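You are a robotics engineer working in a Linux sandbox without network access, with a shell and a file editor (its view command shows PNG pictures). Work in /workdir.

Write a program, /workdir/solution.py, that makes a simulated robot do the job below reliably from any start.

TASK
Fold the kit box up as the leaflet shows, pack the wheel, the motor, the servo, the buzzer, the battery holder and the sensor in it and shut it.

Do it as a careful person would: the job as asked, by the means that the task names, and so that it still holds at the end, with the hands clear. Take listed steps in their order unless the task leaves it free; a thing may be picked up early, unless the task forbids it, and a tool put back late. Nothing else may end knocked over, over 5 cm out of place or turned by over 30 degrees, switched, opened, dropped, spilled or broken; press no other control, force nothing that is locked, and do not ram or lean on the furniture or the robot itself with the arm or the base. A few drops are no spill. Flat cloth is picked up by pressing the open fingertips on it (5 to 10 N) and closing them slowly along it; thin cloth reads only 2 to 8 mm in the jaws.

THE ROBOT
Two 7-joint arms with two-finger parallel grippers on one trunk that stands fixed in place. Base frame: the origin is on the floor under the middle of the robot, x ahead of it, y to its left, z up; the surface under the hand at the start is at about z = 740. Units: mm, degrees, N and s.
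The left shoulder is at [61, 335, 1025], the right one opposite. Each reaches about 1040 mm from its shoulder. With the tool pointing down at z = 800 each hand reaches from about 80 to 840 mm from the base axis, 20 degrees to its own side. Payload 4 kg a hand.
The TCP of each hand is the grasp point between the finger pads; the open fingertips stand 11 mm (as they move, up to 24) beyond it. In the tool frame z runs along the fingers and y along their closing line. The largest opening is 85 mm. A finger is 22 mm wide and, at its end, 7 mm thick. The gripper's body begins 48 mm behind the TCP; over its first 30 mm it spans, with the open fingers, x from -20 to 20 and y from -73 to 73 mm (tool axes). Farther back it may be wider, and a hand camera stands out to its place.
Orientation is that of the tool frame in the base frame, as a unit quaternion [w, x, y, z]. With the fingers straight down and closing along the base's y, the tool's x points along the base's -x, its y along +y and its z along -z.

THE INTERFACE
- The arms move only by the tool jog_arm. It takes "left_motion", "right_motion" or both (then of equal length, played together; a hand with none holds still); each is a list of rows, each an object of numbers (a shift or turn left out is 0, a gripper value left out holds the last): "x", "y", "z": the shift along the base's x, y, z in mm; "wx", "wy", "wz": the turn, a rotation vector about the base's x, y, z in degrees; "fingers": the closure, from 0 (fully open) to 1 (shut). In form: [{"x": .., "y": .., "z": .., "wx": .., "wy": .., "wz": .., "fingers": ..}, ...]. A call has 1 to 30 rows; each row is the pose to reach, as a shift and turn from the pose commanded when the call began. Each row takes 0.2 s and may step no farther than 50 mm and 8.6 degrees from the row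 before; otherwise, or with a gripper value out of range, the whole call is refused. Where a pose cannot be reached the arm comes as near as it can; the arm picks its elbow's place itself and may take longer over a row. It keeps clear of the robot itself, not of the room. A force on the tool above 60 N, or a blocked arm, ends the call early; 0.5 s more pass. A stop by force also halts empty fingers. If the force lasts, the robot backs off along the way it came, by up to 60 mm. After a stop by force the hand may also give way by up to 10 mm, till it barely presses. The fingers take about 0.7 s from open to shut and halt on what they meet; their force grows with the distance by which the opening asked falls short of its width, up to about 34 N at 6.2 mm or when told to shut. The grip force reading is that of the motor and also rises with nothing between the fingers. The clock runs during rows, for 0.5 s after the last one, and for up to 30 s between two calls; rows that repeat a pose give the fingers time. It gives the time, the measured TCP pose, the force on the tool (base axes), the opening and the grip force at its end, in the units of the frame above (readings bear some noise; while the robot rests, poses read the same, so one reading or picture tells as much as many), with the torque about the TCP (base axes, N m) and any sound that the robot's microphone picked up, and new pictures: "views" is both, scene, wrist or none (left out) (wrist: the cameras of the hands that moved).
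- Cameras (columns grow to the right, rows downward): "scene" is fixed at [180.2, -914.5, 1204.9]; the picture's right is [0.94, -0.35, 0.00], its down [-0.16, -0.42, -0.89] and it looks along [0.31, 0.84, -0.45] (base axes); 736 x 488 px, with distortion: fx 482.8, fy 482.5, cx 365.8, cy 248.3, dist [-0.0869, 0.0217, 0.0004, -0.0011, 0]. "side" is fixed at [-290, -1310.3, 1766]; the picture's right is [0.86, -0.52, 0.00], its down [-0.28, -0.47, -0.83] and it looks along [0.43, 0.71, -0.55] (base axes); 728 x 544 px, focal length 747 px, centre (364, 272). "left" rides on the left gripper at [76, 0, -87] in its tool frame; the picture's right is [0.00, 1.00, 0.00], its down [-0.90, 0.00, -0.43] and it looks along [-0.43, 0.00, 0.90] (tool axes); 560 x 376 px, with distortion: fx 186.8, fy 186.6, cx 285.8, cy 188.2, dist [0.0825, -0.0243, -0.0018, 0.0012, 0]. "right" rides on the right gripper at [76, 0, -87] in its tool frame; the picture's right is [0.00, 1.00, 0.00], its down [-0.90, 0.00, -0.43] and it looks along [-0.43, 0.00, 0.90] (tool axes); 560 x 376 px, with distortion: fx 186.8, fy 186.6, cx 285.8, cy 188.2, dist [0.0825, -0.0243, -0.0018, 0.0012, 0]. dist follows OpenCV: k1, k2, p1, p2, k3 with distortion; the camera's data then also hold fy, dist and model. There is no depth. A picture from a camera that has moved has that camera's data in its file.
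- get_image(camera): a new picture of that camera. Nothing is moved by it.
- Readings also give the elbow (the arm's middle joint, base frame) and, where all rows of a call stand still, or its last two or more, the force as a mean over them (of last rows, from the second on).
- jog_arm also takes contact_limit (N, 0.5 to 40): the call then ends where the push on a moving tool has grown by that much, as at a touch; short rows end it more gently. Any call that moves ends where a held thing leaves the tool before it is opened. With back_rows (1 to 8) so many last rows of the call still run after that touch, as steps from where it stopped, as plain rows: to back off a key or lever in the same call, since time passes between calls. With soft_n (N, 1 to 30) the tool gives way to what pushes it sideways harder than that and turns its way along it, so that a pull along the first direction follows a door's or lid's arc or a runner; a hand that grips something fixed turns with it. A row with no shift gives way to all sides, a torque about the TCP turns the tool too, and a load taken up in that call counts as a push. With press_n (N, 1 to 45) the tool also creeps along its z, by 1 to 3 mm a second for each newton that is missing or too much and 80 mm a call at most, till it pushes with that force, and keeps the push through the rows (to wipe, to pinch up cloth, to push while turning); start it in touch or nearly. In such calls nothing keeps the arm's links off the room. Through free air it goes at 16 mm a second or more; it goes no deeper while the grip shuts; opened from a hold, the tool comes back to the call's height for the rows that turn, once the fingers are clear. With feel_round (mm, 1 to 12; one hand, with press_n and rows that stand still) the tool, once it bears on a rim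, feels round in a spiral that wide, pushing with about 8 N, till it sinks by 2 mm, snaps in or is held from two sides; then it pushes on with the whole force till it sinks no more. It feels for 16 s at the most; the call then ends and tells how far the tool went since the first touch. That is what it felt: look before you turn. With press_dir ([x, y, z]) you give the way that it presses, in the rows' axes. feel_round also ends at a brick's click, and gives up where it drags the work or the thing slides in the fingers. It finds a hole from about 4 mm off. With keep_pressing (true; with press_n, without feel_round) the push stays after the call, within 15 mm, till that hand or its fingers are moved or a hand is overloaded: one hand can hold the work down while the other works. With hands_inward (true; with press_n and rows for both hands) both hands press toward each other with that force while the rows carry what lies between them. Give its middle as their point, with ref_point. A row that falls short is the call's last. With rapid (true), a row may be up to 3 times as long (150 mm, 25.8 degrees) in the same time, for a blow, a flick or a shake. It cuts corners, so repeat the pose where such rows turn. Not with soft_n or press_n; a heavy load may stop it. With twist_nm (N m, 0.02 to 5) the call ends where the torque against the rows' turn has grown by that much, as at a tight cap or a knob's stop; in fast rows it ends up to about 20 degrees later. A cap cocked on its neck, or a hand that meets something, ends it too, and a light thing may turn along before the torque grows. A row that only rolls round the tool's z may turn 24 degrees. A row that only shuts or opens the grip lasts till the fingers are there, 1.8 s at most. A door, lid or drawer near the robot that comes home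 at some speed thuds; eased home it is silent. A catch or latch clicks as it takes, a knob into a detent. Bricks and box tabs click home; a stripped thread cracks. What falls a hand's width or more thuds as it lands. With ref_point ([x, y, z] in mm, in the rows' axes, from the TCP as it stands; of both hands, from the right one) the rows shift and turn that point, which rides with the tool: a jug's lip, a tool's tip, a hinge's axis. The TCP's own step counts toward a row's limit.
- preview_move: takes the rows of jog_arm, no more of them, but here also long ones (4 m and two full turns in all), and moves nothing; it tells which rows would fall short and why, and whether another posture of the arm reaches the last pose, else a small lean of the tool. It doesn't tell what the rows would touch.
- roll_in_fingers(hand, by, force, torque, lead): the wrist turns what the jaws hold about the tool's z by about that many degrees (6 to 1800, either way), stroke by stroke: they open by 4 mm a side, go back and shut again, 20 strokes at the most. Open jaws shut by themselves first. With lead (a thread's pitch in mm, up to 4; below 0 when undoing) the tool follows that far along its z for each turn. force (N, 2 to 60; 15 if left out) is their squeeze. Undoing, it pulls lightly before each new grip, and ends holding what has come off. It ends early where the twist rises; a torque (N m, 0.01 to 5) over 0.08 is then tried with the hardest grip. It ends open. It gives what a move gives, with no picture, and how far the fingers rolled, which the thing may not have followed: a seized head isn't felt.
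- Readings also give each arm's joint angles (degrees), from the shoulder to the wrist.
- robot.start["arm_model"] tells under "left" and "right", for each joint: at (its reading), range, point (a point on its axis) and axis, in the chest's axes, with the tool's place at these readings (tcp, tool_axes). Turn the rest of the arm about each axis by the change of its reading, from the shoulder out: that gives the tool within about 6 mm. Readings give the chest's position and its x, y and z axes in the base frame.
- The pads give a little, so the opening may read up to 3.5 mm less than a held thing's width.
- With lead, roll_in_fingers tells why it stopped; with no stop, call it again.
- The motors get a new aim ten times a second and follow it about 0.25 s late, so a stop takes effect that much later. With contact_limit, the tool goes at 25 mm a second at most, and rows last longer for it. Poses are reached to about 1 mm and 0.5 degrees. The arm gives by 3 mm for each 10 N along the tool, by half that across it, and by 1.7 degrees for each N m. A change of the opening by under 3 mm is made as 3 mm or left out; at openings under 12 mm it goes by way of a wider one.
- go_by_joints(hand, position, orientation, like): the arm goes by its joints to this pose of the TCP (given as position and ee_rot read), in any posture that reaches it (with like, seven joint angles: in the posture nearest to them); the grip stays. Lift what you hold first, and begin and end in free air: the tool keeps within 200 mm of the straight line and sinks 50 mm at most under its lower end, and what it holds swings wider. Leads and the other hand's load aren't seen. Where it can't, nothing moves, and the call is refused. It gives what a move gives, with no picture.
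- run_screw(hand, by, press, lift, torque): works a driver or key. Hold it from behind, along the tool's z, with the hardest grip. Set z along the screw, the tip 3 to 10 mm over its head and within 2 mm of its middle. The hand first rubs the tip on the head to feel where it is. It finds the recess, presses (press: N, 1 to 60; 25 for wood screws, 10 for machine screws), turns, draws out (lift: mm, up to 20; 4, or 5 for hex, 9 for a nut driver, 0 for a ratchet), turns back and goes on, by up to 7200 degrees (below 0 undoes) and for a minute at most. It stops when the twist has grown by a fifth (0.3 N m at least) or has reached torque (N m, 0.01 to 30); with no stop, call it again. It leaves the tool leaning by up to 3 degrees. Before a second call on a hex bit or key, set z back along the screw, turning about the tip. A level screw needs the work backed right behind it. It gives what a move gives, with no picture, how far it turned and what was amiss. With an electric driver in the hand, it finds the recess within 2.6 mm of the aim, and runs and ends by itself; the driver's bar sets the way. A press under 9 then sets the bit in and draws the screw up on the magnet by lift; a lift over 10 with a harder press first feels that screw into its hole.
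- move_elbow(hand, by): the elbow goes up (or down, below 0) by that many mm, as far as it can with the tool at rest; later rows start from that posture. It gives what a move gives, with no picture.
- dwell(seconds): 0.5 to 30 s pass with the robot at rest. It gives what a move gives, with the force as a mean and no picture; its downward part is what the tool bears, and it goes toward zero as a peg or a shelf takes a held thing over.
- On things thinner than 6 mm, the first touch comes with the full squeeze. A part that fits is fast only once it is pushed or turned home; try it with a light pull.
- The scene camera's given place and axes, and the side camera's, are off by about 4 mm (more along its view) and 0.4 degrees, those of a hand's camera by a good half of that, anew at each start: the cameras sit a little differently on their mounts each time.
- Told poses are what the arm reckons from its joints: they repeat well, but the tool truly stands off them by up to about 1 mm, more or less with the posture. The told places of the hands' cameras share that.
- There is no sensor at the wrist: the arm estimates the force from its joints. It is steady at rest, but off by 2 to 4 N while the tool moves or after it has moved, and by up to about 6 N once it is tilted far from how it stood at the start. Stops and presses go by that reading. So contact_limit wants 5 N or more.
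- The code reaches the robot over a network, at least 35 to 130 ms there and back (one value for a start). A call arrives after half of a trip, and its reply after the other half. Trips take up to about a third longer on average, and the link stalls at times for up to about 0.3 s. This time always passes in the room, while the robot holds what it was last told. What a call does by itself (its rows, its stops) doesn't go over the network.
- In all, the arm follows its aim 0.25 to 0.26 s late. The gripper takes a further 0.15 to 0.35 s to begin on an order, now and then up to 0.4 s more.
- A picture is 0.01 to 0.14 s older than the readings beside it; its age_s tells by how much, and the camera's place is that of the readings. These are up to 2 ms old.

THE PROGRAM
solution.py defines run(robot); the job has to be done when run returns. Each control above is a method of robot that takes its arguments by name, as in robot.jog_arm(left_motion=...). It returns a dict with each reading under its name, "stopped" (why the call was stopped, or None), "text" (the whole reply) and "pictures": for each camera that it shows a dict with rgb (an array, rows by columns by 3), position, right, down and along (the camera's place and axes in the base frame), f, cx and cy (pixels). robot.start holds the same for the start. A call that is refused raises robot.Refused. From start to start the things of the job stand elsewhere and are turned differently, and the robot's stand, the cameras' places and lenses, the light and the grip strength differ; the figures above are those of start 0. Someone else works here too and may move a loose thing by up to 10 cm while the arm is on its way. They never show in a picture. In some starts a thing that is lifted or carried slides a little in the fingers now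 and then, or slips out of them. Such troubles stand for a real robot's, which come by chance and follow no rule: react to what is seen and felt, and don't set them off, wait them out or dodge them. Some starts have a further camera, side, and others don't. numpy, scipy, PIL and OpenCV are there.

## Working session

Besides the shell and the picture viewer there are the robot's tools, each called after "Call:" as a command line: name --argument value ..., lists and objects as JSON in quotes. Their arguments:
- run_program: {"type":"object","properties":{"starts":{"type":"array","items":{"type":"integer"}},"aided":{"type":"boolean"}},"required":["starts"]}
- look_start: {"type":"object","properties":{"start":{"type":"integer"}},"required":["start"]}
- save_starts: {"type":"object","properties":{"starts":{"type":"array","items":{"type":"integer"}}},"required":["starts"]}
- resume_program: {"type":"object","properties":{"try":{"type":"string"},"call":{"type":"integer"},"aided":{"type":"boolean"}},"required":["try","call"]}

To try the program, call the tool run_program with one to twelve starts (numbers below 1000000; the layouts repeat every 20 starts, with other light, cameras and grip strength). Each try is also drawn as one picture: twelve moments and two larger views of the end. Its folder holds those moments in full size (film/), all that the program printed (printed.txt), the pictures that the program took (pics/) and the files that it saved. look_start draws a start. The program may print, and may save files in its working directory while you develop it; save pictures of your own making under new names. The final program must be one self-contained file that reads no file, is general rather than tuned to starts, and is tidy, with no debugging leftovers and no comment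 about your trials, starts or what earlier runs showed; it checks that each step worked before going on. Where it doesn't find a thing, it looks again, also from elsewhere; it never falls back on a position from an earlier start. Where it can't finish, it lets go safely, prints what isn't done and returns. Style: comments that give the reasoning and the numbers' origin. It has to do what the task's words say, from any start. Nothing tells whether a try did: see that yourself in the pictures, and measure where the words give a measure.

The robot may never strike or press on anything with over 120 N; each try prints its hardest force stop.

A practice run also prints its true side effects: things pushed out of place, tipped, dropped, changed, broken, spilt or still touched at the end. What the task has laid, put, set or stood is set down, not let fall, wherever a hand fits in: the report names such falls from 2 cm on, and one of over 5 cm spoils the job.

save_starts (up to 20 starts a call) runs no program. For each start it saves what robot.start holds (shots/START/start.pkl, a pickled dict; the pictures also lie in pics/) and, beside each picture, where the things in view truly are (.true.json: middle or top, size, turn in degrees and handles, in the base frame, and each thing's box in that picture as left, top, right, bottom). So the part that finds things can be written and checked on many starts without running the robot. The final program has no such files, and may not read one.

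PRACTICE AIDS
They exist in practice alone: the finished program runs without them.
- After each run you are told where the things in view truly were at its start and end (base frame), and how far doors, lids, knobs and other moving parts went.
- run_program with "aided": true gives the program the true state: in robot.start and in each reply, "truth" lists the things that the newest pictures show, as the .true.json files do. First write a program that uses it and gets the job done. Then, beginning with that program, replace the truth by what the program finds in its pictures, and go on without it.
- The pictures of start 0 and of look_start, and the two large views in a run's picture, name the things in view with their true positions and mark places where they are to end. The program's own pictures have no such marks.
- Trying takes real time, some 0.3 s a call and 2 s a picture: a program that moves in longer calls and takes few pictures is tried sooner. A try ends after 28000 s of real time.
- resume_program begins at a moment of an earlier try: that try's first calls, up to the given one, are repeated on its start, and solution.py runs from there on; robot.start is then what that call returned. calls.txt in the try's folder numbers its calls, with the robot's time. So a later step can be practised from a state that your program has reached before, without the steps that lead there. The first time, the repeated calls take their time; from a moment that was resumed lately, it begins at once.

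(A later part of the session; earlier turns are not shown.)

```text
truly, at the start (base frame, mm): kit box middle [521.0, -98.0, 741.0], turned 179.0 degrees; wheel middle [602.0, 301.0, 758.0], turned -77.0 degrees; kit box inside top [521.0, -100.0, 743.0], turned 179.0 degrees; motor middle [513.0, 278.0, 760.0], turned 15.0 degrees; servo middle [531.0, 201.0, 759.0], turned 10.0 degrees; buzzer middle [621.0, 219.0, 758.0], turned 8.0 degrees; battery holder middle [419.0, 256.0, 758.0], turned 11.0 degrees; sensor middle [438.0, 178.0, 758.0], turned 16.0 degrees; kit box right side middle [398.0, -95.0, 741.0], turned to 0.0 degrees (shut 90.0, open 0.0); kit box right front ear middle [401.0, 22.0, 741.0], turned to -0.0 degrees (shut 90.0, open 0.0); kit box front wall middle [524.0, 20.0, 741.0], turned to -0.0 degrees (shut 90.0, open 0.0); kit box wall top middle [525.0, 50.0, 741.0], turned to -0.0 degrees (shut 90.0, open 0.0); kit box inner wall middle [526.0, 79.0, 741.0], turned to -0.0 degrees (shut 90.0, open 0.0); kit box right back ear middle [395.0, -213.0, 741.0], turned to 0.0 degrees (shut 90.0, open 0.0); kit box back wall middle [518.0, -216.0, 741.0], turned to -0.0 degrees (shut 90.0, open 0.0); goods board middle [514.0, 237.0, 744.0], turned -77.0 degrees
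truly, at the end (base frame, mm): kit box middle [459.0, -197.0, 741.0], turned 180.0 degrees; wheel middle [406.0, -222.0, 752.0], turned 179.0 degrees; kit box inside top [459.0, -199.0, 743.0], turned 180.0 degrees; motor middle [464.0, -167.0, 754.0], turned -90.0 degrees; servo middle [512.0, -224.0, 753.0], turned 0.0 degrees; buzzer middle [417.0, -152.0, 752.0], turned -89.0 degrees; battery holder middle [458.0, -237.0, 752.0], turned -90.0 degrees; sensor middle [507.0, -155.0, 752.0], turned -91.0 degrees; kit box right lid wing middle [367.0, -201.0, 773.0], turned to 90.6 degrees (shut 90.0, open 0.0); kit box right side middle [362.0, -197.0, 768.0], turned to 89.8 degrees (shut 90.0, open 0.0); kit box lid middle [459.0, -204.0, 794.0], turned to 92.9 degrees (shut 90.0, open 0.0); kit box right back ear middle [391.0, -285.0, 768.0], turned to 89.5 degrees (shut 90.0, open 0.0); kit box right front ear middle [392.0, -109.0, 768.0], turned to 89.6 degrees (shut 90.0, open 0.0); kit box wall top middle [459.0, -109.0, 794.0], turned to 94.6 degrees (shut 90.0, open 0.0); kit box back wall middle [458.0, -290.0, 768.0], turned to 87.6 degrees (shut 90.0, open 0.0); kit box lid flap middle [459.0, -117.0, 771.0], turned to 86.8 degrees (shut 90.0, open 0.0)
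truly, parts that move: kit box right side turns from 90 (shut) to 0 (open) degrees: 0 at the start, 0 to 147.3 on the way, 89.8 at the end; kit box right front ear turns from 90 (shut) to 0 (open) degrees: -0 at the start, -29.4 to 147.9 on the way, 89.6 at the end; kit box front wall turns from 90 (shut) to 0 (open) degrees: -0 at the start, -0 to 90.6 on the way, 89.5 at the end; kit box wall top turns from 90 (shut) to 0 (open) degrees: -0 at the start, -0.3 to 98.5 on the way, 94.6 at the end; kit box inner wall turns from 90 (shut) to 0 (open) degrees: -0 at the start, -0.7 to 108.4 on the way, 84.6 at the end; kit box right back ear turns from 90 (shut) to 0 (open) degrees: 0 at the start, -29.3 to 148.6 on the way, 89.5 at the end; kit box back wall turns from 90 (shut) to 0 (open) degrees: -0 at the start, -0 to 90.5 on the way, 87.6 at the end; kit box left back ear turns from 90 (shut) to 0 (open) degrees: 0 at the start, -42.7 to 147.6 on the way, 89.5 at the end
The sensor isn't where it was seen.
The box is folded, packed and shut.

start 31: the program ran to its end; ended at 1150 s after 485 calls; force stops 0; side effects: none; picture: runs/083_start31/film.png
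truly, at the start (base frame, mm): kit box middle [477.0, -134.0, 741.0], turned 159.0 degrees; wheel middle [501.0, 188.0, 758.0], turned 130.0 degrees; kit box inside top [476.0, -135.0, 743.0], turned 159.0 degrees; motor middle [570.0, 248.0, 760.0], turned -138.0 degrees; servo middle [520.0, 309.0, 759.0], turned -143.0 degrees; buzzer middle [447.0, 253.0, 758.0], turned -145.0 degrees; battery holder middle [644.0, 310.0, 758.0], turned -142.0 degrees; sensor middle [593.0, 371.0, 758.0], turned -137.0 degrees; kit box right front ear middle [404.0, 20.0, 741.0], turned to -0.0 degrees (shut 90.0, open 0.0); kit box right side middle [362.0, -90.0, 741.0], turned to 0.0 degrees (shut 90.0, open 0.0); kit box front wall middle [519.0, -23.0, 741.0], turned to -0.0 degrees (shut 90.0, open 0.0); kit box wall top middle [530.0, 5.0, 741.0], turned to -0.0 degrees (shut 90.0, open 0.0); kit box inner wall middle [540.0, 32.0, 741.0], turned to -0.0 degrees (shut 90.0, open 0.0); kit box right back ear middle [320.0, -200.0, 741.0], turned to 0.0 degrees (shut 90.0, open 0.0); goods board middle [551.0, 284.0, 744.0], turned 130.0 degrees; kit box back wall middle [435.0, -244.0, 741.0], turned to -0.0 degrees (shut 90.0, open 0.0)
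truly, at the end (base frame, mm): kit box middle [460.0, -204.0, 741.0], turned 178.0 degrees; wheel middle [404.0, -226.0, 752.0], turned 149.0 degrees; kit box inside top [460.0, -206.0, 743.0], turned 178.0 degrees; motor middle [466.0, -167.0, 754.0], turned -93.0 degrees; servo middle [512.0, -233.0, 753.0], turned 177.0 degrees; buzzer middle [420.0, -156.0, 752.0], turned 88.0 degrees; sensor middle [506.0, -155.0, 752.0], turned 90.0 degrees; kit box right lid wing middle [368.0, -204.0, 773.0], turned to 89.9 degrees (shut 90.0, open 0.0); kit box right side middle [363.0, -200.0, 768.0], turned to 89.8 degrees (shut 90.0, open 0.0); kit box lid middle [459.0, -211.0, 794.0], turned to 92.7 degrees (shut 90.0, open 0.0); kit box right back ear middle [389.0, -290.0, 768.0], turned to 89.5 degrees (shut 90.0, open 0.0); kit box back wall middle [456.0, -297.0, 768.0], turned to 87.6 degrees (shut 90.0, open 0.0); kit box wall top middle [463.0, -116.0, 794.0], turned to 94.5 degrees (shut 90.0, open 0.0); kit box lid flap middle [463.0, -124.0, 771.0], turned to 87.0 degrees (shut 90.0, open 0.0); kit box inner wall middle [463.0, -120.0, 768.0], turned to 84.7 degrees (shut 90.0, open 0.0); kit box front wall middle [463.0, -113.0, 768.0], turned to 89.5 degrees (shut 90.0, open 0.0)
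truly, parts that move: kit box right front ear turns from 90 (shut) to 0 (open) degrees: -0 at the start, -34.7 to 148.2 on the way, 89.6 at the end; kit box right side turns from 90 (shut) to 0 (open) degrees: 0 at the start, 0 to 148.5 on the way, 89.8 at the end; kit box front wall turns from 90 (shut) to 0 (open) degrees: -0 at the start, -0 to 90.6 on the way, 89.5 at the end; kit box wall top turns from 90 (shut) to 0 (open) degrees: -0 at the start, -0.1 to 98.5 on the way, 94.5 at the end; kit box inner wall turns from 90 (shut) to 0 (open) degrees: -0 at the start, -0.6 to 108.8 on the way, 84.7 at the end; kit box right back ear turns from 90 (shut) to 0 (open) degrees: 0 at the start, -34.6 to 148.2 on the way, 89.5 at the end; kit box back wall turns from 90 (shut) to 0 (open) degrees: -0 at the start, -0 to 90.5 on the way, 87.6 at the end; kit box left back ear turns from 90 (shut) to 0 (open) degrees: 0 at the start, -51.8 to 148 on the way, 89.5 at the end
The sensor isn't where it was seen.
The box is folded, packed and shut.

start 32: the program ran to its end; ended at 643 s after 306 calls; force stops 0; side effects: none; picture: runs/083_start32/film.png
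truly, at the start (base frame, mm): kit box middle [398.0, -117.0, 741.0], turned 180.0 degrees; wheel middle [494.0, 358.0, 758.0], turned -68.0 degrees; kit box inside top [398.0, -119.0, 743.0], turned 180.0 degrees; motor middle [409.0, 323.0, 760.0], turned 24.0 degrees; servo middle [438.0, 249.0, 759.0], turned 19.0 degrees; buzzer middle [524.0, 280.0, 758.0], turned 17.0 degrees; battery holder middle [319.0, 288.0, 758.0], turned 20.0 degrees; sensor middle [349.0, 213.0, 758.0], turned 25.0 degrees; kit box front wall middle [398.0, 1.0, 741.0], turned to -0.0 degrees (shut 90.0, open 0.0); kit box left front ear middle [521.0, 0.0, 741.0], turned to -0.0 degrees (shut 90.0, open 0.0); kit box left side middle [522.0, -117.0, 741.0], turned to 0.0 degrees (shut 90.0, open 0.0); kit box wall top middle [399.0, 31.0, 741.0], turned to -0.0 degrees (shut 90.0, open 0.0); kit box inner wall middle [399.0, 60.0, 741.0], turned to -0.0 degrees (shut 90.0, open 0.0); box leaflet middle [702.0, -98.0, 873.0], turned -80.0 degrees; goods board middle [416.0, 283.0, 744.0], turned -68.0 degrees; kit box right front ear middle [275.0, 0.0, 741.0], turned to -0.0 degrees (shut 90.0, open 0.0)
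truly, at the end (base frame, mm): kit box middle [413.0, -128.0, 741.0], turned 175.0 degrees; wheel middle [494.0, 358.0, 758.0], turned -68.0 degrees; kit box inside top [413.0, -130.0, 743.0], turned 175.0 degrees; motor middle [409.0, 323.0, 760.0], turned 24.0 degrees; servo middle [438.0, 249.0, 759.0], turned 19.0 degrees; buzzer middle [524.0, 280.0, 758.0], turned 17.0 degrees; battery holder middle [319.0, 288.0, 758.0], turned 20.0 degrees; sensor middle [349.0, 213.0, 758.0], turned 25.0 degrees; kit box wall top middle [422.0, -40.0, 794.0], turned to 94.7 degrees (shut 90.0, open 0.0); kit box inner wall middle [421.0, -43.0, 768.0], turned to 84.6 degrees (shut 90.0, open 0.0); kit box front wall middle [422.0, -36.0, 768.0], turned to 89.5 degrees (shut 90.0, open 0.0); kit box left front ear middle [488.0, -46.0, 768.0], turned to 89.6 degrees (shut 90.0, open 0.0); kit box right front ear middle [355.0, -34.0, 768.0], turned to 89.6 degrees (shut 90.0, open 0.0); kit box left side middle [509.0, -137.0, 768.0], turned to 90.2 degrees (shut 90.0, open 0.0); kit box right side middle [317.0, -119.0, 768.0], turned to 89.8 degrees (shut 90.0, open 0.0); kit box left back ear middle [472.0, -224.0, 768.0], turned to 85.3 degrees (shut 90.0, open 0.0)
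truly, parts that move: kit box front wall turns from 90 (shut) to 0 (open) degrees: -0 at the start, -0 to 90.6 on the way, 89.5 at the end; kit box left front ear turns from 90 (shut) to 0 (open) degrees: -0 at the start, -53.9 to 148.5 on the way, 89.6 at the end; kit box left side turns from 90 (shut) to 0 (open) degrees: 0 at the start, 0 to 153.6 on the way, 90.2 at the end; kit box wall top turns from 90 (shut) to 0 (open) degrees: -0 at the start, -0 to 98.3 on the way, 94.7 at the end; kit box inner wall turns from 90 (shut) to 0 (open) degrees: -0 at the start, -0.1 to 108.8 on the way, 84.6 at the end; kit box right front ear turns from 90 (shut) to 0 (open) degrees: -0 at the start, -33.1 to 148.7 on the way, 89.6 at the end; kit box back wall turns from 90 (shut) to 0 (open) degrees: -0 at the start, -0 to 0.4 on the way, 0.1 at the end; kit box left back ear turns from 90 (shut) to 0 (open) degrees: 0 at the start, -53.9 to 148.1 on the way, 85.3 at the end
Not yet right: the back wall and lid.
Not yet right: the back wall and lid.
Not yet right: the back wall and lid.
Stopped at the back wall and lid: it hasn't worked in 3 tries.
Not done: the back wall and lid; moving the box; the lid's far wing; the lid's near wing; the lid's flap; packing the battery holder; packing the wheel; packing the servo; packing the motor; packing the buzzer; packing the sensor; keeping all six parts in; shutting the lid

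start 33: the program ran to its end; ended at 1151 s after 504 calls; force stops 0; side effects: none; picture: runs/083_start33/film.png
truly, at the start (base frame, mm): kit box middle [454.0, -43.0, 741.0], turned 161.0 degrees; wheel middle [488.0, 440.0, 758.0], turned -23.0 degrees; kit box inside top [454.0, -44.0, 743.0], turned 161.0 degrees; motor middle [454.0, 355.0, 760.0], turned 69.0 degrees; servo middle [527.0, 324.0, 759.0], turned 64.0 degrees; buzzer middle [566.0, 408.0, 758.0], turned 62.0 degrees; battery holder middle [417.0, 267.0, 758.0], turned 65.0 degrees; sensor middle [490.0, 235.0, 758.0], turned 70.0 degrees; kit box front wall middle [493.0, 69.0, 741.0], turned to -0.0 degrees (shut 90.0, open 0.0); kit box wall top middle [503.0, 97.0, 741.0], turned to -0.0 degrees (shut 90.0, open 0.0); kit box inner wall middle [513.0, 125.0, 741.0], turned to -0.0 degrees (shut 90.0, open 0.0); kit box right front ear middle [377.0, 109.0, 741.0], turned to -0.0 degrees (shut 90.0, open 0.0); kit box right side middle [338.0, -2.0, 741.0], turned to 0.0 degrees (shut 90.0, open 0.0); kit box left front ear middle [609.0, 27.0, 741.0], turned to -0.0 degrees (shut 90.0, open 0.0); goods board middle [488.0, 332.0, 744.0], turned -23.0 degrees; kit box left side middle [570.0, -84.0, 741.0], turned to 0.0 degrees (shut 90.0, open 0.0)
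truly, at the end (base frame, mm): kit box middle [462.0, -194.0, 741.0], turned -180.0 degrees; wheel middle [408.0, -219.0, 752.0], turned -38.0 degrees; kit box inside top [462.0, -196.0, 743.0], turned -180.0 degrees; motor middle [466.0, -158.0, 754.0], turned 90.0 degrees; servo middle [515.0, -220.0, 753.0], turned 1.0 degrees; buzzer middle [420.0, -149.0, 752.0], turned 89.0 degrees; battery holder middle [462.0, -235.0, 752.0], turned 91.0 degrees; sensor middle [508.0, -151.0, 752.0], turned 90.0 degrees; kit box right lid wing middle [371.0, -198.0, 773.0], turned to 92.8 degrees (shut 90.0, open 0.0); kit box right side middle [365.0, -195.0, 768.0], turned to 89.7 degrees (shut 90.0, open 0.0); kit box lid middle [462.0, -201.0, 793.0], turned to 93.0 degrees (shut 90.0, open 0.0); kit box right back ear middle [395.0, -283.0, 768.0], turned to 89.5 degrees (shut 90.0, open 0.0); kit box right front ear middle [394.0, -106.0, 768.0], turned to 89.6 degrees (shut 90.0, open 0.0); kit box wall top middle [461.0, -106.0, 794.0], turned to 94.0 degrees (shut 90.0, open 0.0); kit box back wall middle [462.0, -287.0, 768.0], turned to 87.7 degrees (shut 90.0, open 0.0); kit box lid flap middle [461.0, -114.0, 770.0], turned to 86.8 degrees (shut 90.0, open 0.0)
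truly, parts that move: kit box front wall turns from 90 (shut) to 0 (open) degrees: -0 at the start, -0 to 90.5 on the way, 89.5 at the end; kit box wall top turns from 90 (shut) to 0 (open) degrees: -0 at the start, -0.2 to 98.2 on the way, 94 at the end; kit box inner wall turns from 90 (shut) to 0 (open) degrees: -0 at the start, -0.6 to 108.9 on the way, 85.2 at the end; kit box right front ear turns from 90 (shut) to 0 (open) degrees: -0 at the start, -33.5 to 148 on the way, 89.6 at the end; kit box right side turns from 90 (shut) to 0 (open) degrees: 0 at the start, 0 to 148.2 on the way, 89.7 at the end; kit box left front ear turns from 90 (shut) to 0 (open) degrees: -0 at the start, -54.4 to 148.1 on the way, 89.6 at the end; kit box left side turns from 90 (shut) to 0 (open) degrees: 0 at the start, 0 to 153.8 on the way, 89.9 at the end; kit box back wall turns from 90 (shut) to 0 (open) degrees: -0 at the start, -0 to 90.5 on the way, 87.7 at the end
The box is folded, packed and shut.

start 34: the program ran to its end; ended at 1162 s after 503 calls; force stops 0; side effects: none; picture: runs/083_start34/film.png
truly, at the start (base frame, mm): kit box middle [441.0, -39.0, 741.0], turned -173.0 degrees; wheel middle [552.0, 321.0, 758.0], turned -144.0 degrees; kit box inside top [441.0, -41.0, 743.0], turned -173.0 degrees; motor middle [497.0, 394.0, 760.0], turned -52.0 degrees; servo middle [433.0, 348.0, 759.0], turned -57.0 degrees; buzzer middle [484.0, 272.0, 758.0], turned -59.0 degrees; battery holder middle [440.0, 472.0, 758.0], turned -56.0 degrees; sensor middle [376.0, 425.0, 758.0], turned -51.0 degrees; kit box front wall middle [427.0, 78.0, 741.0], turned to -0.0 degrees (shut 90.0, open 0.0); kit box right front ear middle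 [305.0, 63.0, 741.0], turned to -0.0 degrees (shut 90.0, open 0.0); kit box wall top middle [423.0, 108.0, 741.0], turned to -0.0 degrees (shut 90.0, open 0.0); kit box right side middle [318.0, -54.0, 741.0], turned to 0.0 degrees (shut 90.0, open 0.0); kit box inner wall middle [420.0, 137.0, 741.0], turned to -0.0 degrees (shut 90.0, open 0.0); kit box left front ear middle [549.0, 92.0, 741.0], turned to -0.0 degrees (shut 90.0, open 0.0); kit box left side middle [563.0, -25.0, 741.0], turned to 0.0 degrees (shut 90.0, open 0.0); kit box back wall middle [455.0, -157.0, 741.0], turned to -0.0 degrees (shut 90.0, open 0.0)
truly, at the end (base frame, mm): kit box middle [458.0, -196.0, 741.0], turned -180.0 degrees; wheel middle [403.0, -220.0, 752.0], turned -144.0 degrees; kit box inside top [458.0, -197.0, 743.0], turned -180.0 degrees; motor middle [462.0, -159.0, 754.0], turned -89.0 degrees; servo middle [511.0, -221.0, 753.0], turned 180.0 degrees; buzzer middle [416.0, -149.0, 752.0], turned -91.0 degrees; battery holder middle [459.0, -235.0, 752.0], turned -89.0 degrees; sensor middle [505.0, -150.0, 752.0], turned -90.0 degrees; kit box right lid wing middle [365.0, -200.0, 773.0], turned to 88.8 degrees (shut 90.0, open 0.0); kit box right side middle [361.0, -196.0, 768.0], turned to 89.8 degrees (shut 90.0, open 0.0); kit box lid middle [458.0, -203.0, 794.0], turned to 92.7 degrees (shut 90.0, open 0.0); kit box right back ear middle [391.0, -284.0, 768.0], turned to 89.5 degrees (shut 90.0, open 0.0); kit box right front ear middle [390.0, -108.0, 768.0], turned to 89.6 degrees (shut 90.0, open 0.0); kit box wall top middle [457.0, -107.0, 794.0], turned to 94.2 degrees (shut 90.0, open 0.0); kit box back wall middle [458.0, -288.0, 768.0], turned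 to 87.6 degrees (shut 90.0, open 0.0); kit box lid flap middle [457.0, -115.0, 771.0], turned to 87.0 degrees (shut 90.0, open 0.0)
truly, parts that move: kit box front wall turns from 90 (shut) to 0 (open) degrees: -0 at the start, -0 to 90.5 on the way, 89.5 at the end; kit box right front ear turns from 90 (shut) to 0 (open) degrees: -0 at the start, -28.7 to 147.9 on the way, 89.6 at the end; kit box wall top turns from 90 (shut) to 0 (open) degrees: -0 at the start, -0 to 97.4 on the way, 94.2 at the end; kit box right side turns from 90 (shut) to 0 (open) degrees: 0 at the start, 0 to 147.1 on the way, 89.8 at the end; kit box inner wall turns from 90 (shut) to 0 (open) degrees: -0 at the start, -0.3 to 108.6 on the way, 85 at the end; kit box left front ear turns from 90 (shut) to 0 (open) degrees: -0 at the start, -52.5 to 148.5 on the way, 89.6 at the end; kit box left side turns from 90 (shut) to 0 (open) degrees: 0 at the start, 0 to 153.2 on the way, 89.8 at the end; kit box back wall turns from 90 (shut) to 0 (open) degrees: -0 at the start, -0 to 90.5 on the way, 87.6 at the end
The box is folded, packed and shut.

start 35: the program ran to its end; ended at 1224 s after 532 calls; force stops 0; side effects: none; picture: runs/083_start35/film.png
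truly, at the start (base frame, mm): kit box middle [412.0, -80.0, 741.0], turned -164.0 degrees; wheel middle [518.0, 267.0, 758.0], turned -90.0 degrees; kit box inside top [413.0, -81.0, 743.0], turned -164.0 degrees; motor middle [426.0, 265.0, 760.0], turned 2.0 degrees; servo middle [427.0, 186.0, 759.0], turned -3.0 degrees; buzzer middle [518.0, 183.0, 758.0], turned -5.0 degrees; battery holder middle [330.0, 264.0, 758.0], turned -2.0 degrees; sensor middle [330.0, 184.0, 758.0], turned 3.0 degrees; kit box front wall middle [379.0, 34.0, 741.0], turned to -0.0 degrees (shut 90.0, open 0.0); kit box wall top middle [371.0, 63.0, 741.0], turned to -0.0 degrees (shut 90.0, open 0.0); kit box right side middle [294.0, -114.0, 741.0], turned to 0.0 degrees (shut 90.0, open 0.0); kit box right front ear middle [262.0, -1.0, 741.0], turned to -0.0 degrees (shut 90.0, open 0.0); kit box inner wall middle [363.0, 91.0, 741.0], turned to -0.0 degrees (shut 90.0, open 0.0); goods board middle [418.0, 225.0, 744.0], turned -90.0 degrees; kit box left front ear middle [498.0, 67.0, 741.0], turned to -0.0 degrees (shut 90.0, open 0.0); kit box left side middle [531.0, -45.0, 741.0], turned to 0.0 degrees (shut 90.0, open 0.0)
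truly, at the end (base frame, mm): kit box middle [458.0, -199.0, 741.0], turned -179.0 degrees; wheel middle [403.0, -225.0, 752.0], turned -73.0 degrees; kit box inside top [458.0, -201.0, 743.0], turned -179.0 degrees; motor middle [461.0, -165.0, 754.0], turned -88.0 degrees; servo middle [511.0, -222.0, 753.0], turned -91.0 degrees; buzzer middle [413.0, -156.0, 752.0], turned -91.0 degrees; battery holder middle [459.0, -242.0, 752.0], turned -89.0 degrees; sensor middle [504.0, -153.0, 752.0], turned -89.0 degrees; kit box right lid wing middle [366.0, -204.0, 772.0], turned to 90.4 degrees (shut 90.0, open 0.0); kit box right side middle [361.0, -200.0, 768.0], turned to 89.7 degrees (shut 90.0, open 0.0); kit box lid middle [458.0, -206.0, 793.0], turned to 93.2 degrees (shut 90.0, open 0.0); kit box right back ear middle [392.0, -289.0, 768.0], turned to 89.5 degrees (shut 90.0, open 0.0); kit box right front ear middle [390.0, -112.0, 768.0], turned to 89.6 degrees (shut 90.0, open 0.0); kit box wall top middle [457.0, -111.0, 794.0], turned to 93.6 degrees (shut 90.0, open 0.0); kit box back wall middle [459.0, -292.0, 768.0], turned to 87.7 degrees (shut 90.0, open 0.0); kit box lid flap middle [457.0, -119.0, 770.0], turned to 86.5 degrees (shut 90.0, open 0.0)
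truly, parts that move: kit box front wall turns from 90 (shut) to 0 (open) degrees: -0 at the start, -0 to 90.5 on the way, 89.5 at the end; kit box wall top turns from 90 (shut) to 0 (open) degrees: -0 at the start, -0 to 98.1 on the way, 93.6 at the end; kit box right side turns from 90 (shut) to 0 (open) degrees: 0 at the start, 0 to 148.1 on the way, 89.7 at the end; kit box right front ear turns from 90 (shut) to 0 (open) degrees: -0 at the start, -32.8 to 148 on the way, 89.6 at the end; kit box inner wall turns from 90 (shut) to 0 (open) degrees: -0 at the start, -0.4 to 108.6 on the way, 85.6 at the end; kit box left front ear turns from 90 (shut) to 0 (open) degrees: -0 at the start, -57.1 to 148.2 on the way, 89.6 at the end; kit box left side turns from 90 (shut) to 0 (open) degrees: 0 at the start, 0 to 154.5 on the way, 90 at the end; kit box back wall turns from 90 (shut) to 0 (open) degrees: -0 at the start, -0 to 90.5 on the way, 87.7 at the end
The grip on the servo has failed.
The sensor has slipped out of the fingers.
The box is folded, packed and shut.

start 36: the program ran to its end; ended at 1303 s after 541 calls; force stops 0; side effects: none; picture: runs/083_start36/film.png
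truly, at the start (base frame, mm): kit box middle [382.0, -95.0, 741.0], turned 168.0 degrees; wheel middle [469.0, 286.0, 758.0], turned -84.0 degrees; kit box inside top [382.0, -97.0, 743.0], turned 168.0 degrees; motor middle [378.0, 275.0, 760.0], turned 8.0 degrees; servo middle [386.0, 196.0, 759.0], turned 3.0 degrees; buzzer middle [478.0, 203.0, 758.0], turned 1.0 degrees; battery holder middle [282.0, 265.0, 758.0], turned 4.0 degrees; sensor middle [291.0, 185.0, 758.0], turned 9.0 degrees; kit box front wall middle [407.0, 21.0, 741.0], turned to -0.0 degrees (shut 90.0, open 0.0); kit box wall top middle [413.0, 50.0, 741.0], turned to -0.0 degrees (shut 90.0, open 0.0); kit box inner wall middle [419.0, 79.0, 741.0], turned to -0.0 degrees (shut 90.0, open 0.0); kit box right front ear middle [286.0, 46.0, 741.0], turned to -0.0 degrees (shut 90.0, open 0.0); kit box right side middle [262.0, -69.0, 741.0], turned to 0.0 degrees (shut 90.0, open 0.0); kit box left front ear middle [527.0, -6.0, 741.0], turned to -0.0 degrees (shut 90.0, open 0.0); kit box left side middle [502.0, -121.0, 741.0], turned to 0.0 degrees (shut 90.0, open 0.0); kit box back wall middle [357.0, -211.0, 741.0], turned to -0.0 degrees (shut 90.0, open 0.0)
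truly, at the end (base frame, mm): kit box middle [451.0, -197.0, 741.0], turned 180.0 degrees; wheel middle [396.0, -221.0, 752.0], turned -136.0 degrees; kit box inside top [451.0, -199.0, 743.0], turned 180.0 degrees; motor middle [454.0, -160.0, 754.0], turned -90.0 degrees; servo middle [505.0, -223.0, 753.0], turned 0.0 degrees; buzzer middle [408.0, -151.0, 752.0], turned -92.0 degrees; battery holder middle [451.0, -236.0, 752.0], turned 90.0 degrees; sensor middle [497.0, -153.0, 752.0], turned -90.0 degrees; kit box right lid wing middle [360.0, -201.0, 772.0], turned to 92.1 degrees (shut 90.0, open 0.0); kit box right side middle [354.0, -197.0, 768.0], turned to 89.4 degrees (shut 90.0, open 0.0); kit box lid middle [451.0, -204.0, 793.0], turned to 93.2 degrees (shut 90.0, open 0.0); kit box right back ear middle [384.0, -285.0, 768.0], turned to 89.5 degrees (shut 90.0, open 0.0); kit box right front ear middle [384.0, -109.0, 768.0], turned to 89.6 degrees (shut 90.0, open 0.0); kit box wall top middle [451.0, -109.0, 794.0], turned to 91.2 degrees (shut 90.0, open 0.0); kit box back wall middle [451.0, -290.0, 768.0], turned to 87.7 degrees (shut 90.0, open 0.0); kit box lid flap middle [451.0, -117.0, 770.0], turned to 86.6 degrees (shut 90.0, open 0.0)
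truly, parts that move: kit box front wall turns from 90 (shut) to 0 (open) degrees: -0 at the start, -0 to 90.5 on the way, 89.5 at the end; kit box wall top turns from 90 (shut) to 0 (open) degrees: -0 at the start, -0 to 98.2 on the way, 91.2 at the end; kit box inner wall turns from 90 (shut) to 0 (open) degrees: -0 at the start, -0.4 to 108.7 on the way, 88 at the end; kit box right front ear turns from 90 (shut) to 0 (open) degrees: -0 at the start, -31.4 to 148 on the way, 89.6 at the end; kit box right side turns from 90 (shut) to 0 (open) degrees: 0 at the start, 0 to 147.7 on the way, 89.4 at the end; kit box left front ear turns from 90 (shut) to 0 (open) degrees: -0 at the start, -60.6 to 148.3 on the way, 89.6 at the end; kit box left side turns from 90 (shut) to 0 (open) degrees: 0 at the start, 0 to 155.5 on the way, 90.1 at the end; kit box back wall turns from 90 (shut) to 0 (open) degrees: -0 at the start, -0 to 90.5 on the way, 87.7 at the end
The servo has slipped out of the fingers.
The buzzer has slipped out of the fingers.
The box is folded, packed and shut.

start 37: the program ran to its end; ended at 663 s after 309 calls; force stops 0; side effects: none; picture: runs/083_start37/film.png
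truly, at the start (base frame, mm): kit box middle [458.0, -98.0, 741.0], turned -179.0 degrees; wheel middle [369.0, 191.0, 758.0], turned 88.0 degrees; kit box inside top [458.0, -100.0, 743.0], turned -179.0 degrees; motor middle [460.0, 190.0, 760.0], turned 180.0 degrees; servo middle [464.0, 269.0, 759.0], turned 175.0 degrees; buzzer middle [372.0, 275.0, 758.0], turned 173.0 degrees; battery holder middle [557.0, 186.0, 758.0], turned 176.0 degrees; sensor middle [560.0, 266.0, 758.0], turned -179.0 degrees; goods board middle [470.0, 229.0, 744.0], turned 88.0 degrees; kit box right front ear middle [332.0, 16.0, 741.0], turned to -0.0 degrees (shut 90.0, open 0.0); kit box right side middle [335.0, -101.0, 741.0], turned to 0.0 degrees (shut 90.0, open 0.0); kit box front wall middle [455.0, 20.0, 741.0], turned to -0.0 degrees (shut 90.0, open 0.0); kit box wall top middle [454.0, 50.0, 741.0], turned to -0.0 degrees (shut 90.0, open 0.0); kit box inner wall middle [454.0, 79.0, 741.0], turned to -0.0 degrees (shut 90.0, open 0.0); kit box right back ear middle [338.0, -219.0, 741.0], turned to 0.0 degrees (shut 90.0, open 0.0); kit box back wall middle [461.0, -217.0, 741.0], turned to -0.0 degrees (shut 90.0, open 0.0)
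truly, at the end (base frame, mm): kit box middle [443.0, -127.0, 741.0], turned 175.0 degrees; wheel middle [369.0, 191.0, 758.0], turned 88.0 degrees; kit box inside top [443.0, -128.0, 743.0], turned 175.0 degrees; motor middle [460.0, 190.0, 760.0], turned 180.0 degrees; servo middle [464.0, 269.0, 759.0], turned 175.0 degrees; buzzer middle [372.0, 275.0, 758.0], turned 173.0 degrees; battery holder middle [557.0, 186.0, 758.0], turned 176.0 degrees; sensor middle [560.0, 266.0, 758.0], turned -179.0 degrees; kit box wall top middle [451.0, -39.0, 794.0], turned to 93.3 degrees (shut 90.0, open 0.0); kit box inner wall middle [451.0, -42.0, 768.0], turned to 85.9 degrees (shut 90.0, open 0.0); kit box front wall middle [451.0, -35.0, 768.0], turned to 89.5 degrees (shut 90.0, open 0.0); kit box lid flap middle [420.0, -380.0, 899.0], turned to 45.0 degrees (shut 90.0, open 0.0); kit box left front ear middle [518.0, -45.0, 768.0], turned to 89.6 degrees (shut 90.0, open 0.0); kit box right front ear middle [384.0, -33.0, 768.0], turned to 89.6 degrees (shut 90.0, open 0.0); kit box left side middle [539.0, -136.0, 768.0], turned to 89.7 degrees (shut 90.0, open 0.0); kit box right side middle [347.0, -118.0, 768.0], turned to 89.6 degrees (shut 90.0, open 0.0)
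truly, parts that move: kit box right front ear turns from 90 (shut) to 0 (open) degrees: -0 at the start, -36.8 to 147.9 on the way, 89.6 at the end; kit box right side turns from 90 (shut) to 0 (open) degrees: 0 at the start, 0 to 149 on the way, 89.6 at the end; kit box front wall turns from 90 (shut) to 0 (open) degrees: -0 at the start, -0 to 90.6 on the way, 89.5 at the end; kit box wall top turns from 90 (shut) to 0 (open) degrees: -0 at the start, -0.1 to 98.2 on the way, 93.3 at the end; kit box inner wall turns from 90 (shut) to 0 (open) degrees: -0 at the start, -0.6 to 108.6 on the way, 85.9 at the end; kit box right back ear turns from 90 (shut) to 0 (open) degrees: 0 at the start, -36.8 to 147.8 on the way, 85.5 at the end; kit box back wall turns from 90 (shut) to 0 (open) degrees: -0 at the start, -0 to 0.4 on the way, 0 at the end; kit box left side turns from 90 (shut) to 0 (open) degrees: 0 at the start, 0 to 152.3 on the way, 89.7 at the end
Not yet right: the back wall and lid.
Not yet right: the back wall and lid.
Not yet right: the back wall and lid.
Stopped at the back wall and lid: it hasn't worked in 3 tries.
Not done: the back wall and lid; moving the box; the lid's far wing; the lid's near wing; the lid's flap; packing the battery holder; packing the wheel; packing the servo; packing the motor; packing the buzzer; packing the sensor; keeping all six parts in; shutting the lid

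start 38: the program ran to its end; ended at 1124 s after 508 calls; force stops 0; side effects: none; picture: runs/083_start38/film.png
truly, at the start (base frame, mm): kit box middle [376.0, -79.0, 741.0], turned -179.0 degrees; wheel middle [544.0, 255.0, 758.0], turned -131.0 degrees; kit box inside top [376.0, -81.0, 743.0], turned -179.0 degrees; motor middle [473.0, 314.0, 760.0], turned -39.0 degrees; servo middle [421.0, 254.0, 759.0], turned -44.0 degrees; buzzer middle [488.0, 192.0, 758.0], turned -46.0 degrees; battery holder middle [401.0, 377.0, 758.0], turned -43.0 degrees; sensor middle [348.0, 317.0, 758.0], turned -38.0 degrees; kit box front wall middle [374.0, 39.0, 741.0], turned to -0.0 degrees (shut 90.0, open 0.0); kit box wall top middle [374.0, 69.0, 741.0], turned to -0.0 degrees (shut 90.0, open 0.0); goods board middle [441.0, 289.0, 744.0], turned -131.0 degrees; kit box inner wall middle [373.0, 98.0, 741.0], turned to -0.0 degrees (shut 90.0, open 0.0); kit box left front ear middle [497.0, 40.0, 741.0], turned to -0.0 degrees (shut 90.0, open 0.0); kit box right front ear middle [251.0, 37.0, 741.0], turned to -0.0 degrees (shut 90.0, open 0.0); kit box left side middle [499.0, -78.0, 741.0], turned to 0.0 degrees (shut 90.0, open 0.0); kit box right side middle [253.0, -81.0, 741.0], turned to 0.0 degrees (shut 90.0, open 0.0)
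truly, at the end (base frame, mm): kit box middle [444.0, -197.0, 741.0], turned 179.0 degrees; wheel middle [389.0, -221.0, 752.0], turned -146.0 degrees; kit box inside top [444.0, -199.0, 743.0], turned 179.0 degrees; motor middle [447.0, -163.0, 754.0], turned -91.0 degrees; servo middle [496.0, -224.0, 753.0], turned -1.0 degrees; buzzer middle [400.0, -150.0, 752.0], turned -90.0 degrees; battery holder middle [442.0, -237.0, 752.0], turned -91.0 degrees; sensor middle [491.0, -152.0, 752.0], turned -91.0 degrees; kit box right lid wing middle [352.0, -200.0, 773.0], turned to 90.2 degrees (shut 90.0, open 0.0); kit box right side middle [347.0, -196.0, 768.0], turned to 89.4 degrees (shut 90.0, open 0.0); kit box lid middle [444.0, -205.0, 793.0], turned to 93.0 degrees (shut 90.0, open 0.0); kit box right back ear middle [375.0, -285.0, 768.0], turned to 89.5 degrees (shut 90.0, open 0.0); kit box right front ear middle [377.0, -108.0, 768.0], turned to 89.6 degrees (shut 90.0, open 0.0); kit box wall top middle [445.0, -109.0, 794.0], turned to 92.2 degrees (shut 90.0, open 0.0); kit box back wall middle [443.0, -290.0, 768.0], turned to 87.6 degrees (shut 90.0, open 0.0); kit box lid flap middle [445.0, -117.0, 770.0], turned to 86.7 degrees (shut 90.0, open 0.0)
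truly, parts that move: kit box front wall turns from 90 (shut) to 0 (open) degrees: -0 at the start, -0 to 90.5 on the way, 89.5 at the end; kit box wall top turns from 90 (shut) to 0 (open) degrees: -0 at the start, -0 to 98.1 on the way, 92.2 at the end; kit box inner wall turns from 90 (shut) to 0 (open) degrees: -0 at the start, -0 to 107 on the way, 87 at the end; kit box left front ear turns from 90 (shut) to 0 (open) degrees: -0 at the start, -60.6 to 148.4 on the way, 89.6 at the end; kit box right front ear turns from 90 (shut) to 0 (open) degrees: -0 at the start, -36.7 to 148.3 on the way, 89.6 at the end; kit box left side turns from 90 (shut) to 0 (open) degrees: 0 at the start, 0 to 155.6 on the way, 90.1 at the end; kit box right side turns from 90 (shut) to 0 (open) degrees: 0 at the start, 0 to 149 on the way, 89.4 at the end; kit box back wall turns from 90 (shut) to 0 (open) degrees: -0 at the start, -0 to 90.5 on the way, 87.6 at the end
The motor isn't where it was seen.
The box is folded, packed and shut.
```

View /workdir/runs/083_start32/film.png

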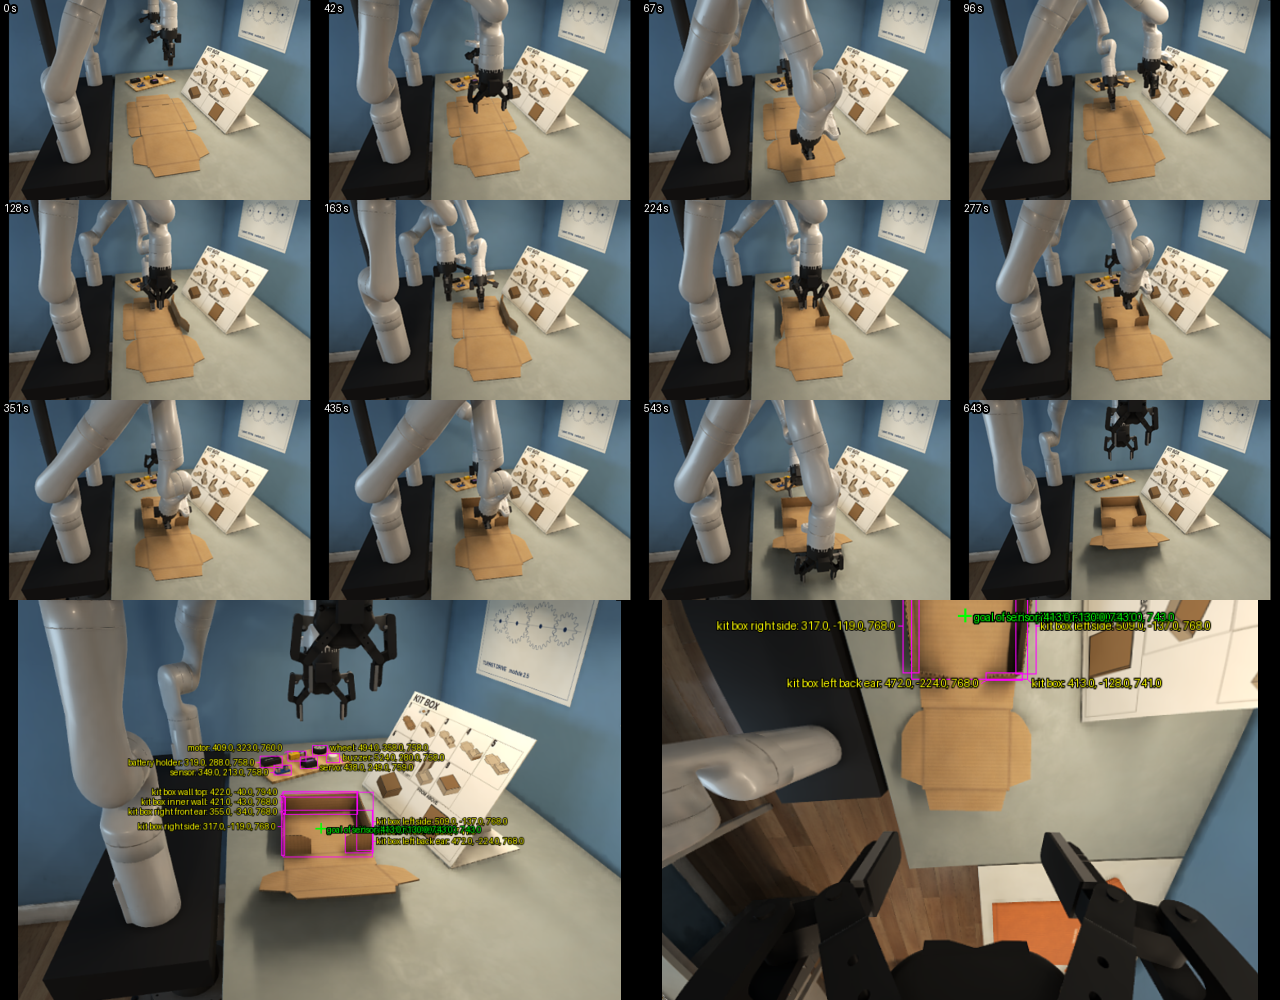

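```bash
cd /workdir; cp solution.py dev/final_083.py; sed -n 185,240p runs/083_start32/calls.txt | tr '\n' ';'; echo; ls runs/083_start32/pics | grep png | tail -22 | tr '\n' ' '; echo; sed -n 185,240p runs/083_start37/calls.txt | tr '\n' ';'; echo; ls runs/083_start37/pics | grep png | tail -22 | tr '\n' ' '; cat dev/vs.py dev/mkat.py dev/fu.sh
```

```text
185 414.8 s jog_arm;186 419.2 s jog_arm;187 422.8 s jog_arm;188 424.5 s jog_arm;189 425.4 s jog_arm;190 426.6 s jog_arm;191 427.7 s jog_arm;192 428.9 s jog_arm;193 430.5 s jog_arm;194 432.3 s jog_arm;195 433.6 s jog_arm;196 435.3 s jog_arm;197 436.6 s jog_arm;198 442.1 s jog_arm;199 442.9 s jog_arm;200 443.6 s jog_arm;201 445.9 s go_by_joints;202 447.1 s jog_arm;203 447.2 s get_image;204 448.6 s jog_arm;205 449.9 s jog_arm;206 453.3 s go_by_joints;207 454.5 s jog_arm;208 460.9 s go_by_joints;209 461.6 s jog_arm;210 461.6 s get_image;211 465.4 s go_by_joints;212 466.2 s jog_arm;213 467.1 s jog_arm;214 468.9 s jog_arm;215 470.1 s jog_arm;216 471.2 s jog_arm;217 473.3 s go_by_joints;218 474.0 s jog_arm;219 474.1 s get_image;220 476.2 s go_by_joints;221 476.9 s jog_arm;222 478.2 s jog_arm;223 479.6 s jog_arm;224 480.3 s jog_arm;225 483.3 s jog_arm;226 489.8 s jog_arm;227 491.7 s jog_arm;228 495.9 s jog_arm;229 500.4 s dwell;230 504.7 s jog_arm;231 506.4 s jog_arm;232 508.8 s go_by_joints;233 509.5 s jog_arm;234 509.6 s get_image;235 514.6 s jog_arm;236 515.8 s jog_arm;237 519.2 s go_by_joints;238 520.0 s jog_arm;239 520.8 s go_by_joints;240 521.5 s jog_arm;
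077_right.png 087_left.png 097_right.png 117_right.png 131_right.png 146_right.png 153_right.png 163_left.png 177_left.png 191_left.png 204_left.png 217_left.png 240_left.png 248_left.png 257_right.png 273_right.png 281_left.png 290_right.png 306_right.png 314_left.png 323_right.png 339_right.png 
185 409.2 s jog_arm;186 413.5 s jog_arm;187 414.9 s jog_arm;188 418.2 s jog_arm;189 419.0 s jog_arm;190 420.1 s jog_arm;191 421.8 s jog_arm;192 423.1 s jog_arm;193 423.9 s jog_arm;194 425.8 s jog_arm;195 428.8 s jog_arm;196 430.6 s jog_arm;197 431.7 s jog_arm;198 432.8 s jog_arm;199 434.1 s jog_arm;200 439.6 s jog_arm;201 440.5 s jog_arm;202 442.0 s jog_arm;203 444.3 s go_by_joints;204 445.5 s jog_arm;205 445.6 s get_image;206 447.0 s jog_arm;207 448.2 s jog_arm;208 451.4 s go_by_joints;209 452.7 s jog_arm;210 459.0 s go_by_joints;211 459.8 s jog_arm;212 459.8 s get_image;213 463.4 s go_by_joints;214 464.2 s jog_arm;215 465.2 s jog_arm;216 466.9 s jog_arm;217 468.1 s jog_arm;218 469.2 s jog_arm;219 470.6 s go_by_joints;220 471.3 s jog_arm;221 471.4 s get_image;222 474.1 s go_by_joints;223 474.8 s jog_arm;224 476.0 s jog_arm;225 477.3 s jog_arm;226 478.1 s jog_arm;227 481.1 s jog_arm;228 487.6 s jog_arm;229 488.9 s jog_arm;230 493.1 s jog_arm;231 497.6 s dwell;232 502.0 s jog_arm;233 503.1 s jog_arm;234 505.2 s go_by_joints;235 505.9 s jog_arm;236 506.0 s get_image;237 507.3 s jog_arm;238 508.0 s jog_arm;239 509.2 s jog_arm;240 512.4 s go_by_joints;
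078_right.png 087_left.png 098_right.png 118_right.png 132_right.png 147_right.png 154_right.png 164_left.png 178_left.png 192_left.png 205_left.png 218_left.png 243_left.png 251_left.png 260_right.png 276_right.png 285_left.png 294_right.png 310_right.png 317_left.png 327_right.png 344_right.png # vs.py run cam x0 y0 x1 y1 scale cols [nmin nmax]
import sys,glob,cv2,numpy as np
run=glob.glob(f'/workdir/runs/{sys.argv[1]}*')[0]; cam=sys.argv[2]; x0,y0,x1,y1=map(int,sys.argv[3:7]); sc=float(sys.argv[7]); cols=int(sys.argv[8])
lo,hi=(map(int,sys.argv[9:11]) if len(sys.argv)>9 else (0,9999))
fs=sorted(glob.glob(f'{run}/v*_{cam}.png'),key=lambda f:int(f.split('/v')[-1].split('_')[0])); ims=[]
for f in fs:
    n=int(f.split('/v')[-1].split('_')[0])
    if lo<=n<=hi:
        i=cv2.resize(cv2.imread(f)[y0:y1,x0:x1],None,fx=sc,fy=sc,interpolation=cv2.INTER_CUBIC); cv2.putText(i,str(n),(3,14),0,.5,(0,255,255),1); ims.append(i)
ims+=[ims[0]*0]*(-len(ims)%cols); cv2.imwrite('/workdir/v/m.png',np.vstack([np.hstack(ims[k:k+cols]) for k in range(0,len(ims),cols)]))
# mkat.py run step n : append a custom resume at look n (box from that look); experiment code is appended after
import sys,pickle
run,step,n=sys.argv[1],sys.argv[2],int(sys.argv[3])
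with open(f'/workdir/runs/{run}/looks.pkl','rb') as f:
    while True:
        d=pickle.load(f)
        if d['n']==n: break
print(f"""
def begin(robot):
    global SPY; SPY=spy=Spy(robot,{n}); j=restore(spy,RESUME[2]); spy.job=j; spy.step='x'
    j.box=j.box.changed({ {k:float(v) for k,v in d['after'].items()}!r}); j.arms.aim={{h:j.arms.pose(h) for h in HANDS}}
    return j,spy
""")
./mkd '' '' 076_start11 frontup 2>/dev/null; cat >> solution.py <<E
CAMS=()
def run(robot):
    global SPY; SPY=spy=Spy(robot,RESUME[1]); j=restore(spy,RESUME[2]); spy.job=j; spy.step='x'
    j.expect({'y':j.box['y']+$1}); j.arms.view('left')
    mv=j.move
    def move(side,*poses,**o):
        for p in poses: mv(side,p,**o)
    j.move=move; spy.verbose=1; j.raise_front(); spy.verbose=0; j.folded([j.view_from("left", 0, 150, 170, 0)],{'front':48})
E
```

```bash
cd /workdir; ./mkd shift back; python3 - <<'P'
import cv2,numpy as np
I=[cv2.imread(f'runs/083_start{s}/pics/{n}_right.png') for s,n in((32,'257'),(32,'273'),(37,'260'),(37,'276'))]
m=np.vstack([np.hstack(I[:2]),np.hstack(I[2:])]); cv2.imwrite('v/m.png',m)
P
```

```text
(no output)
```

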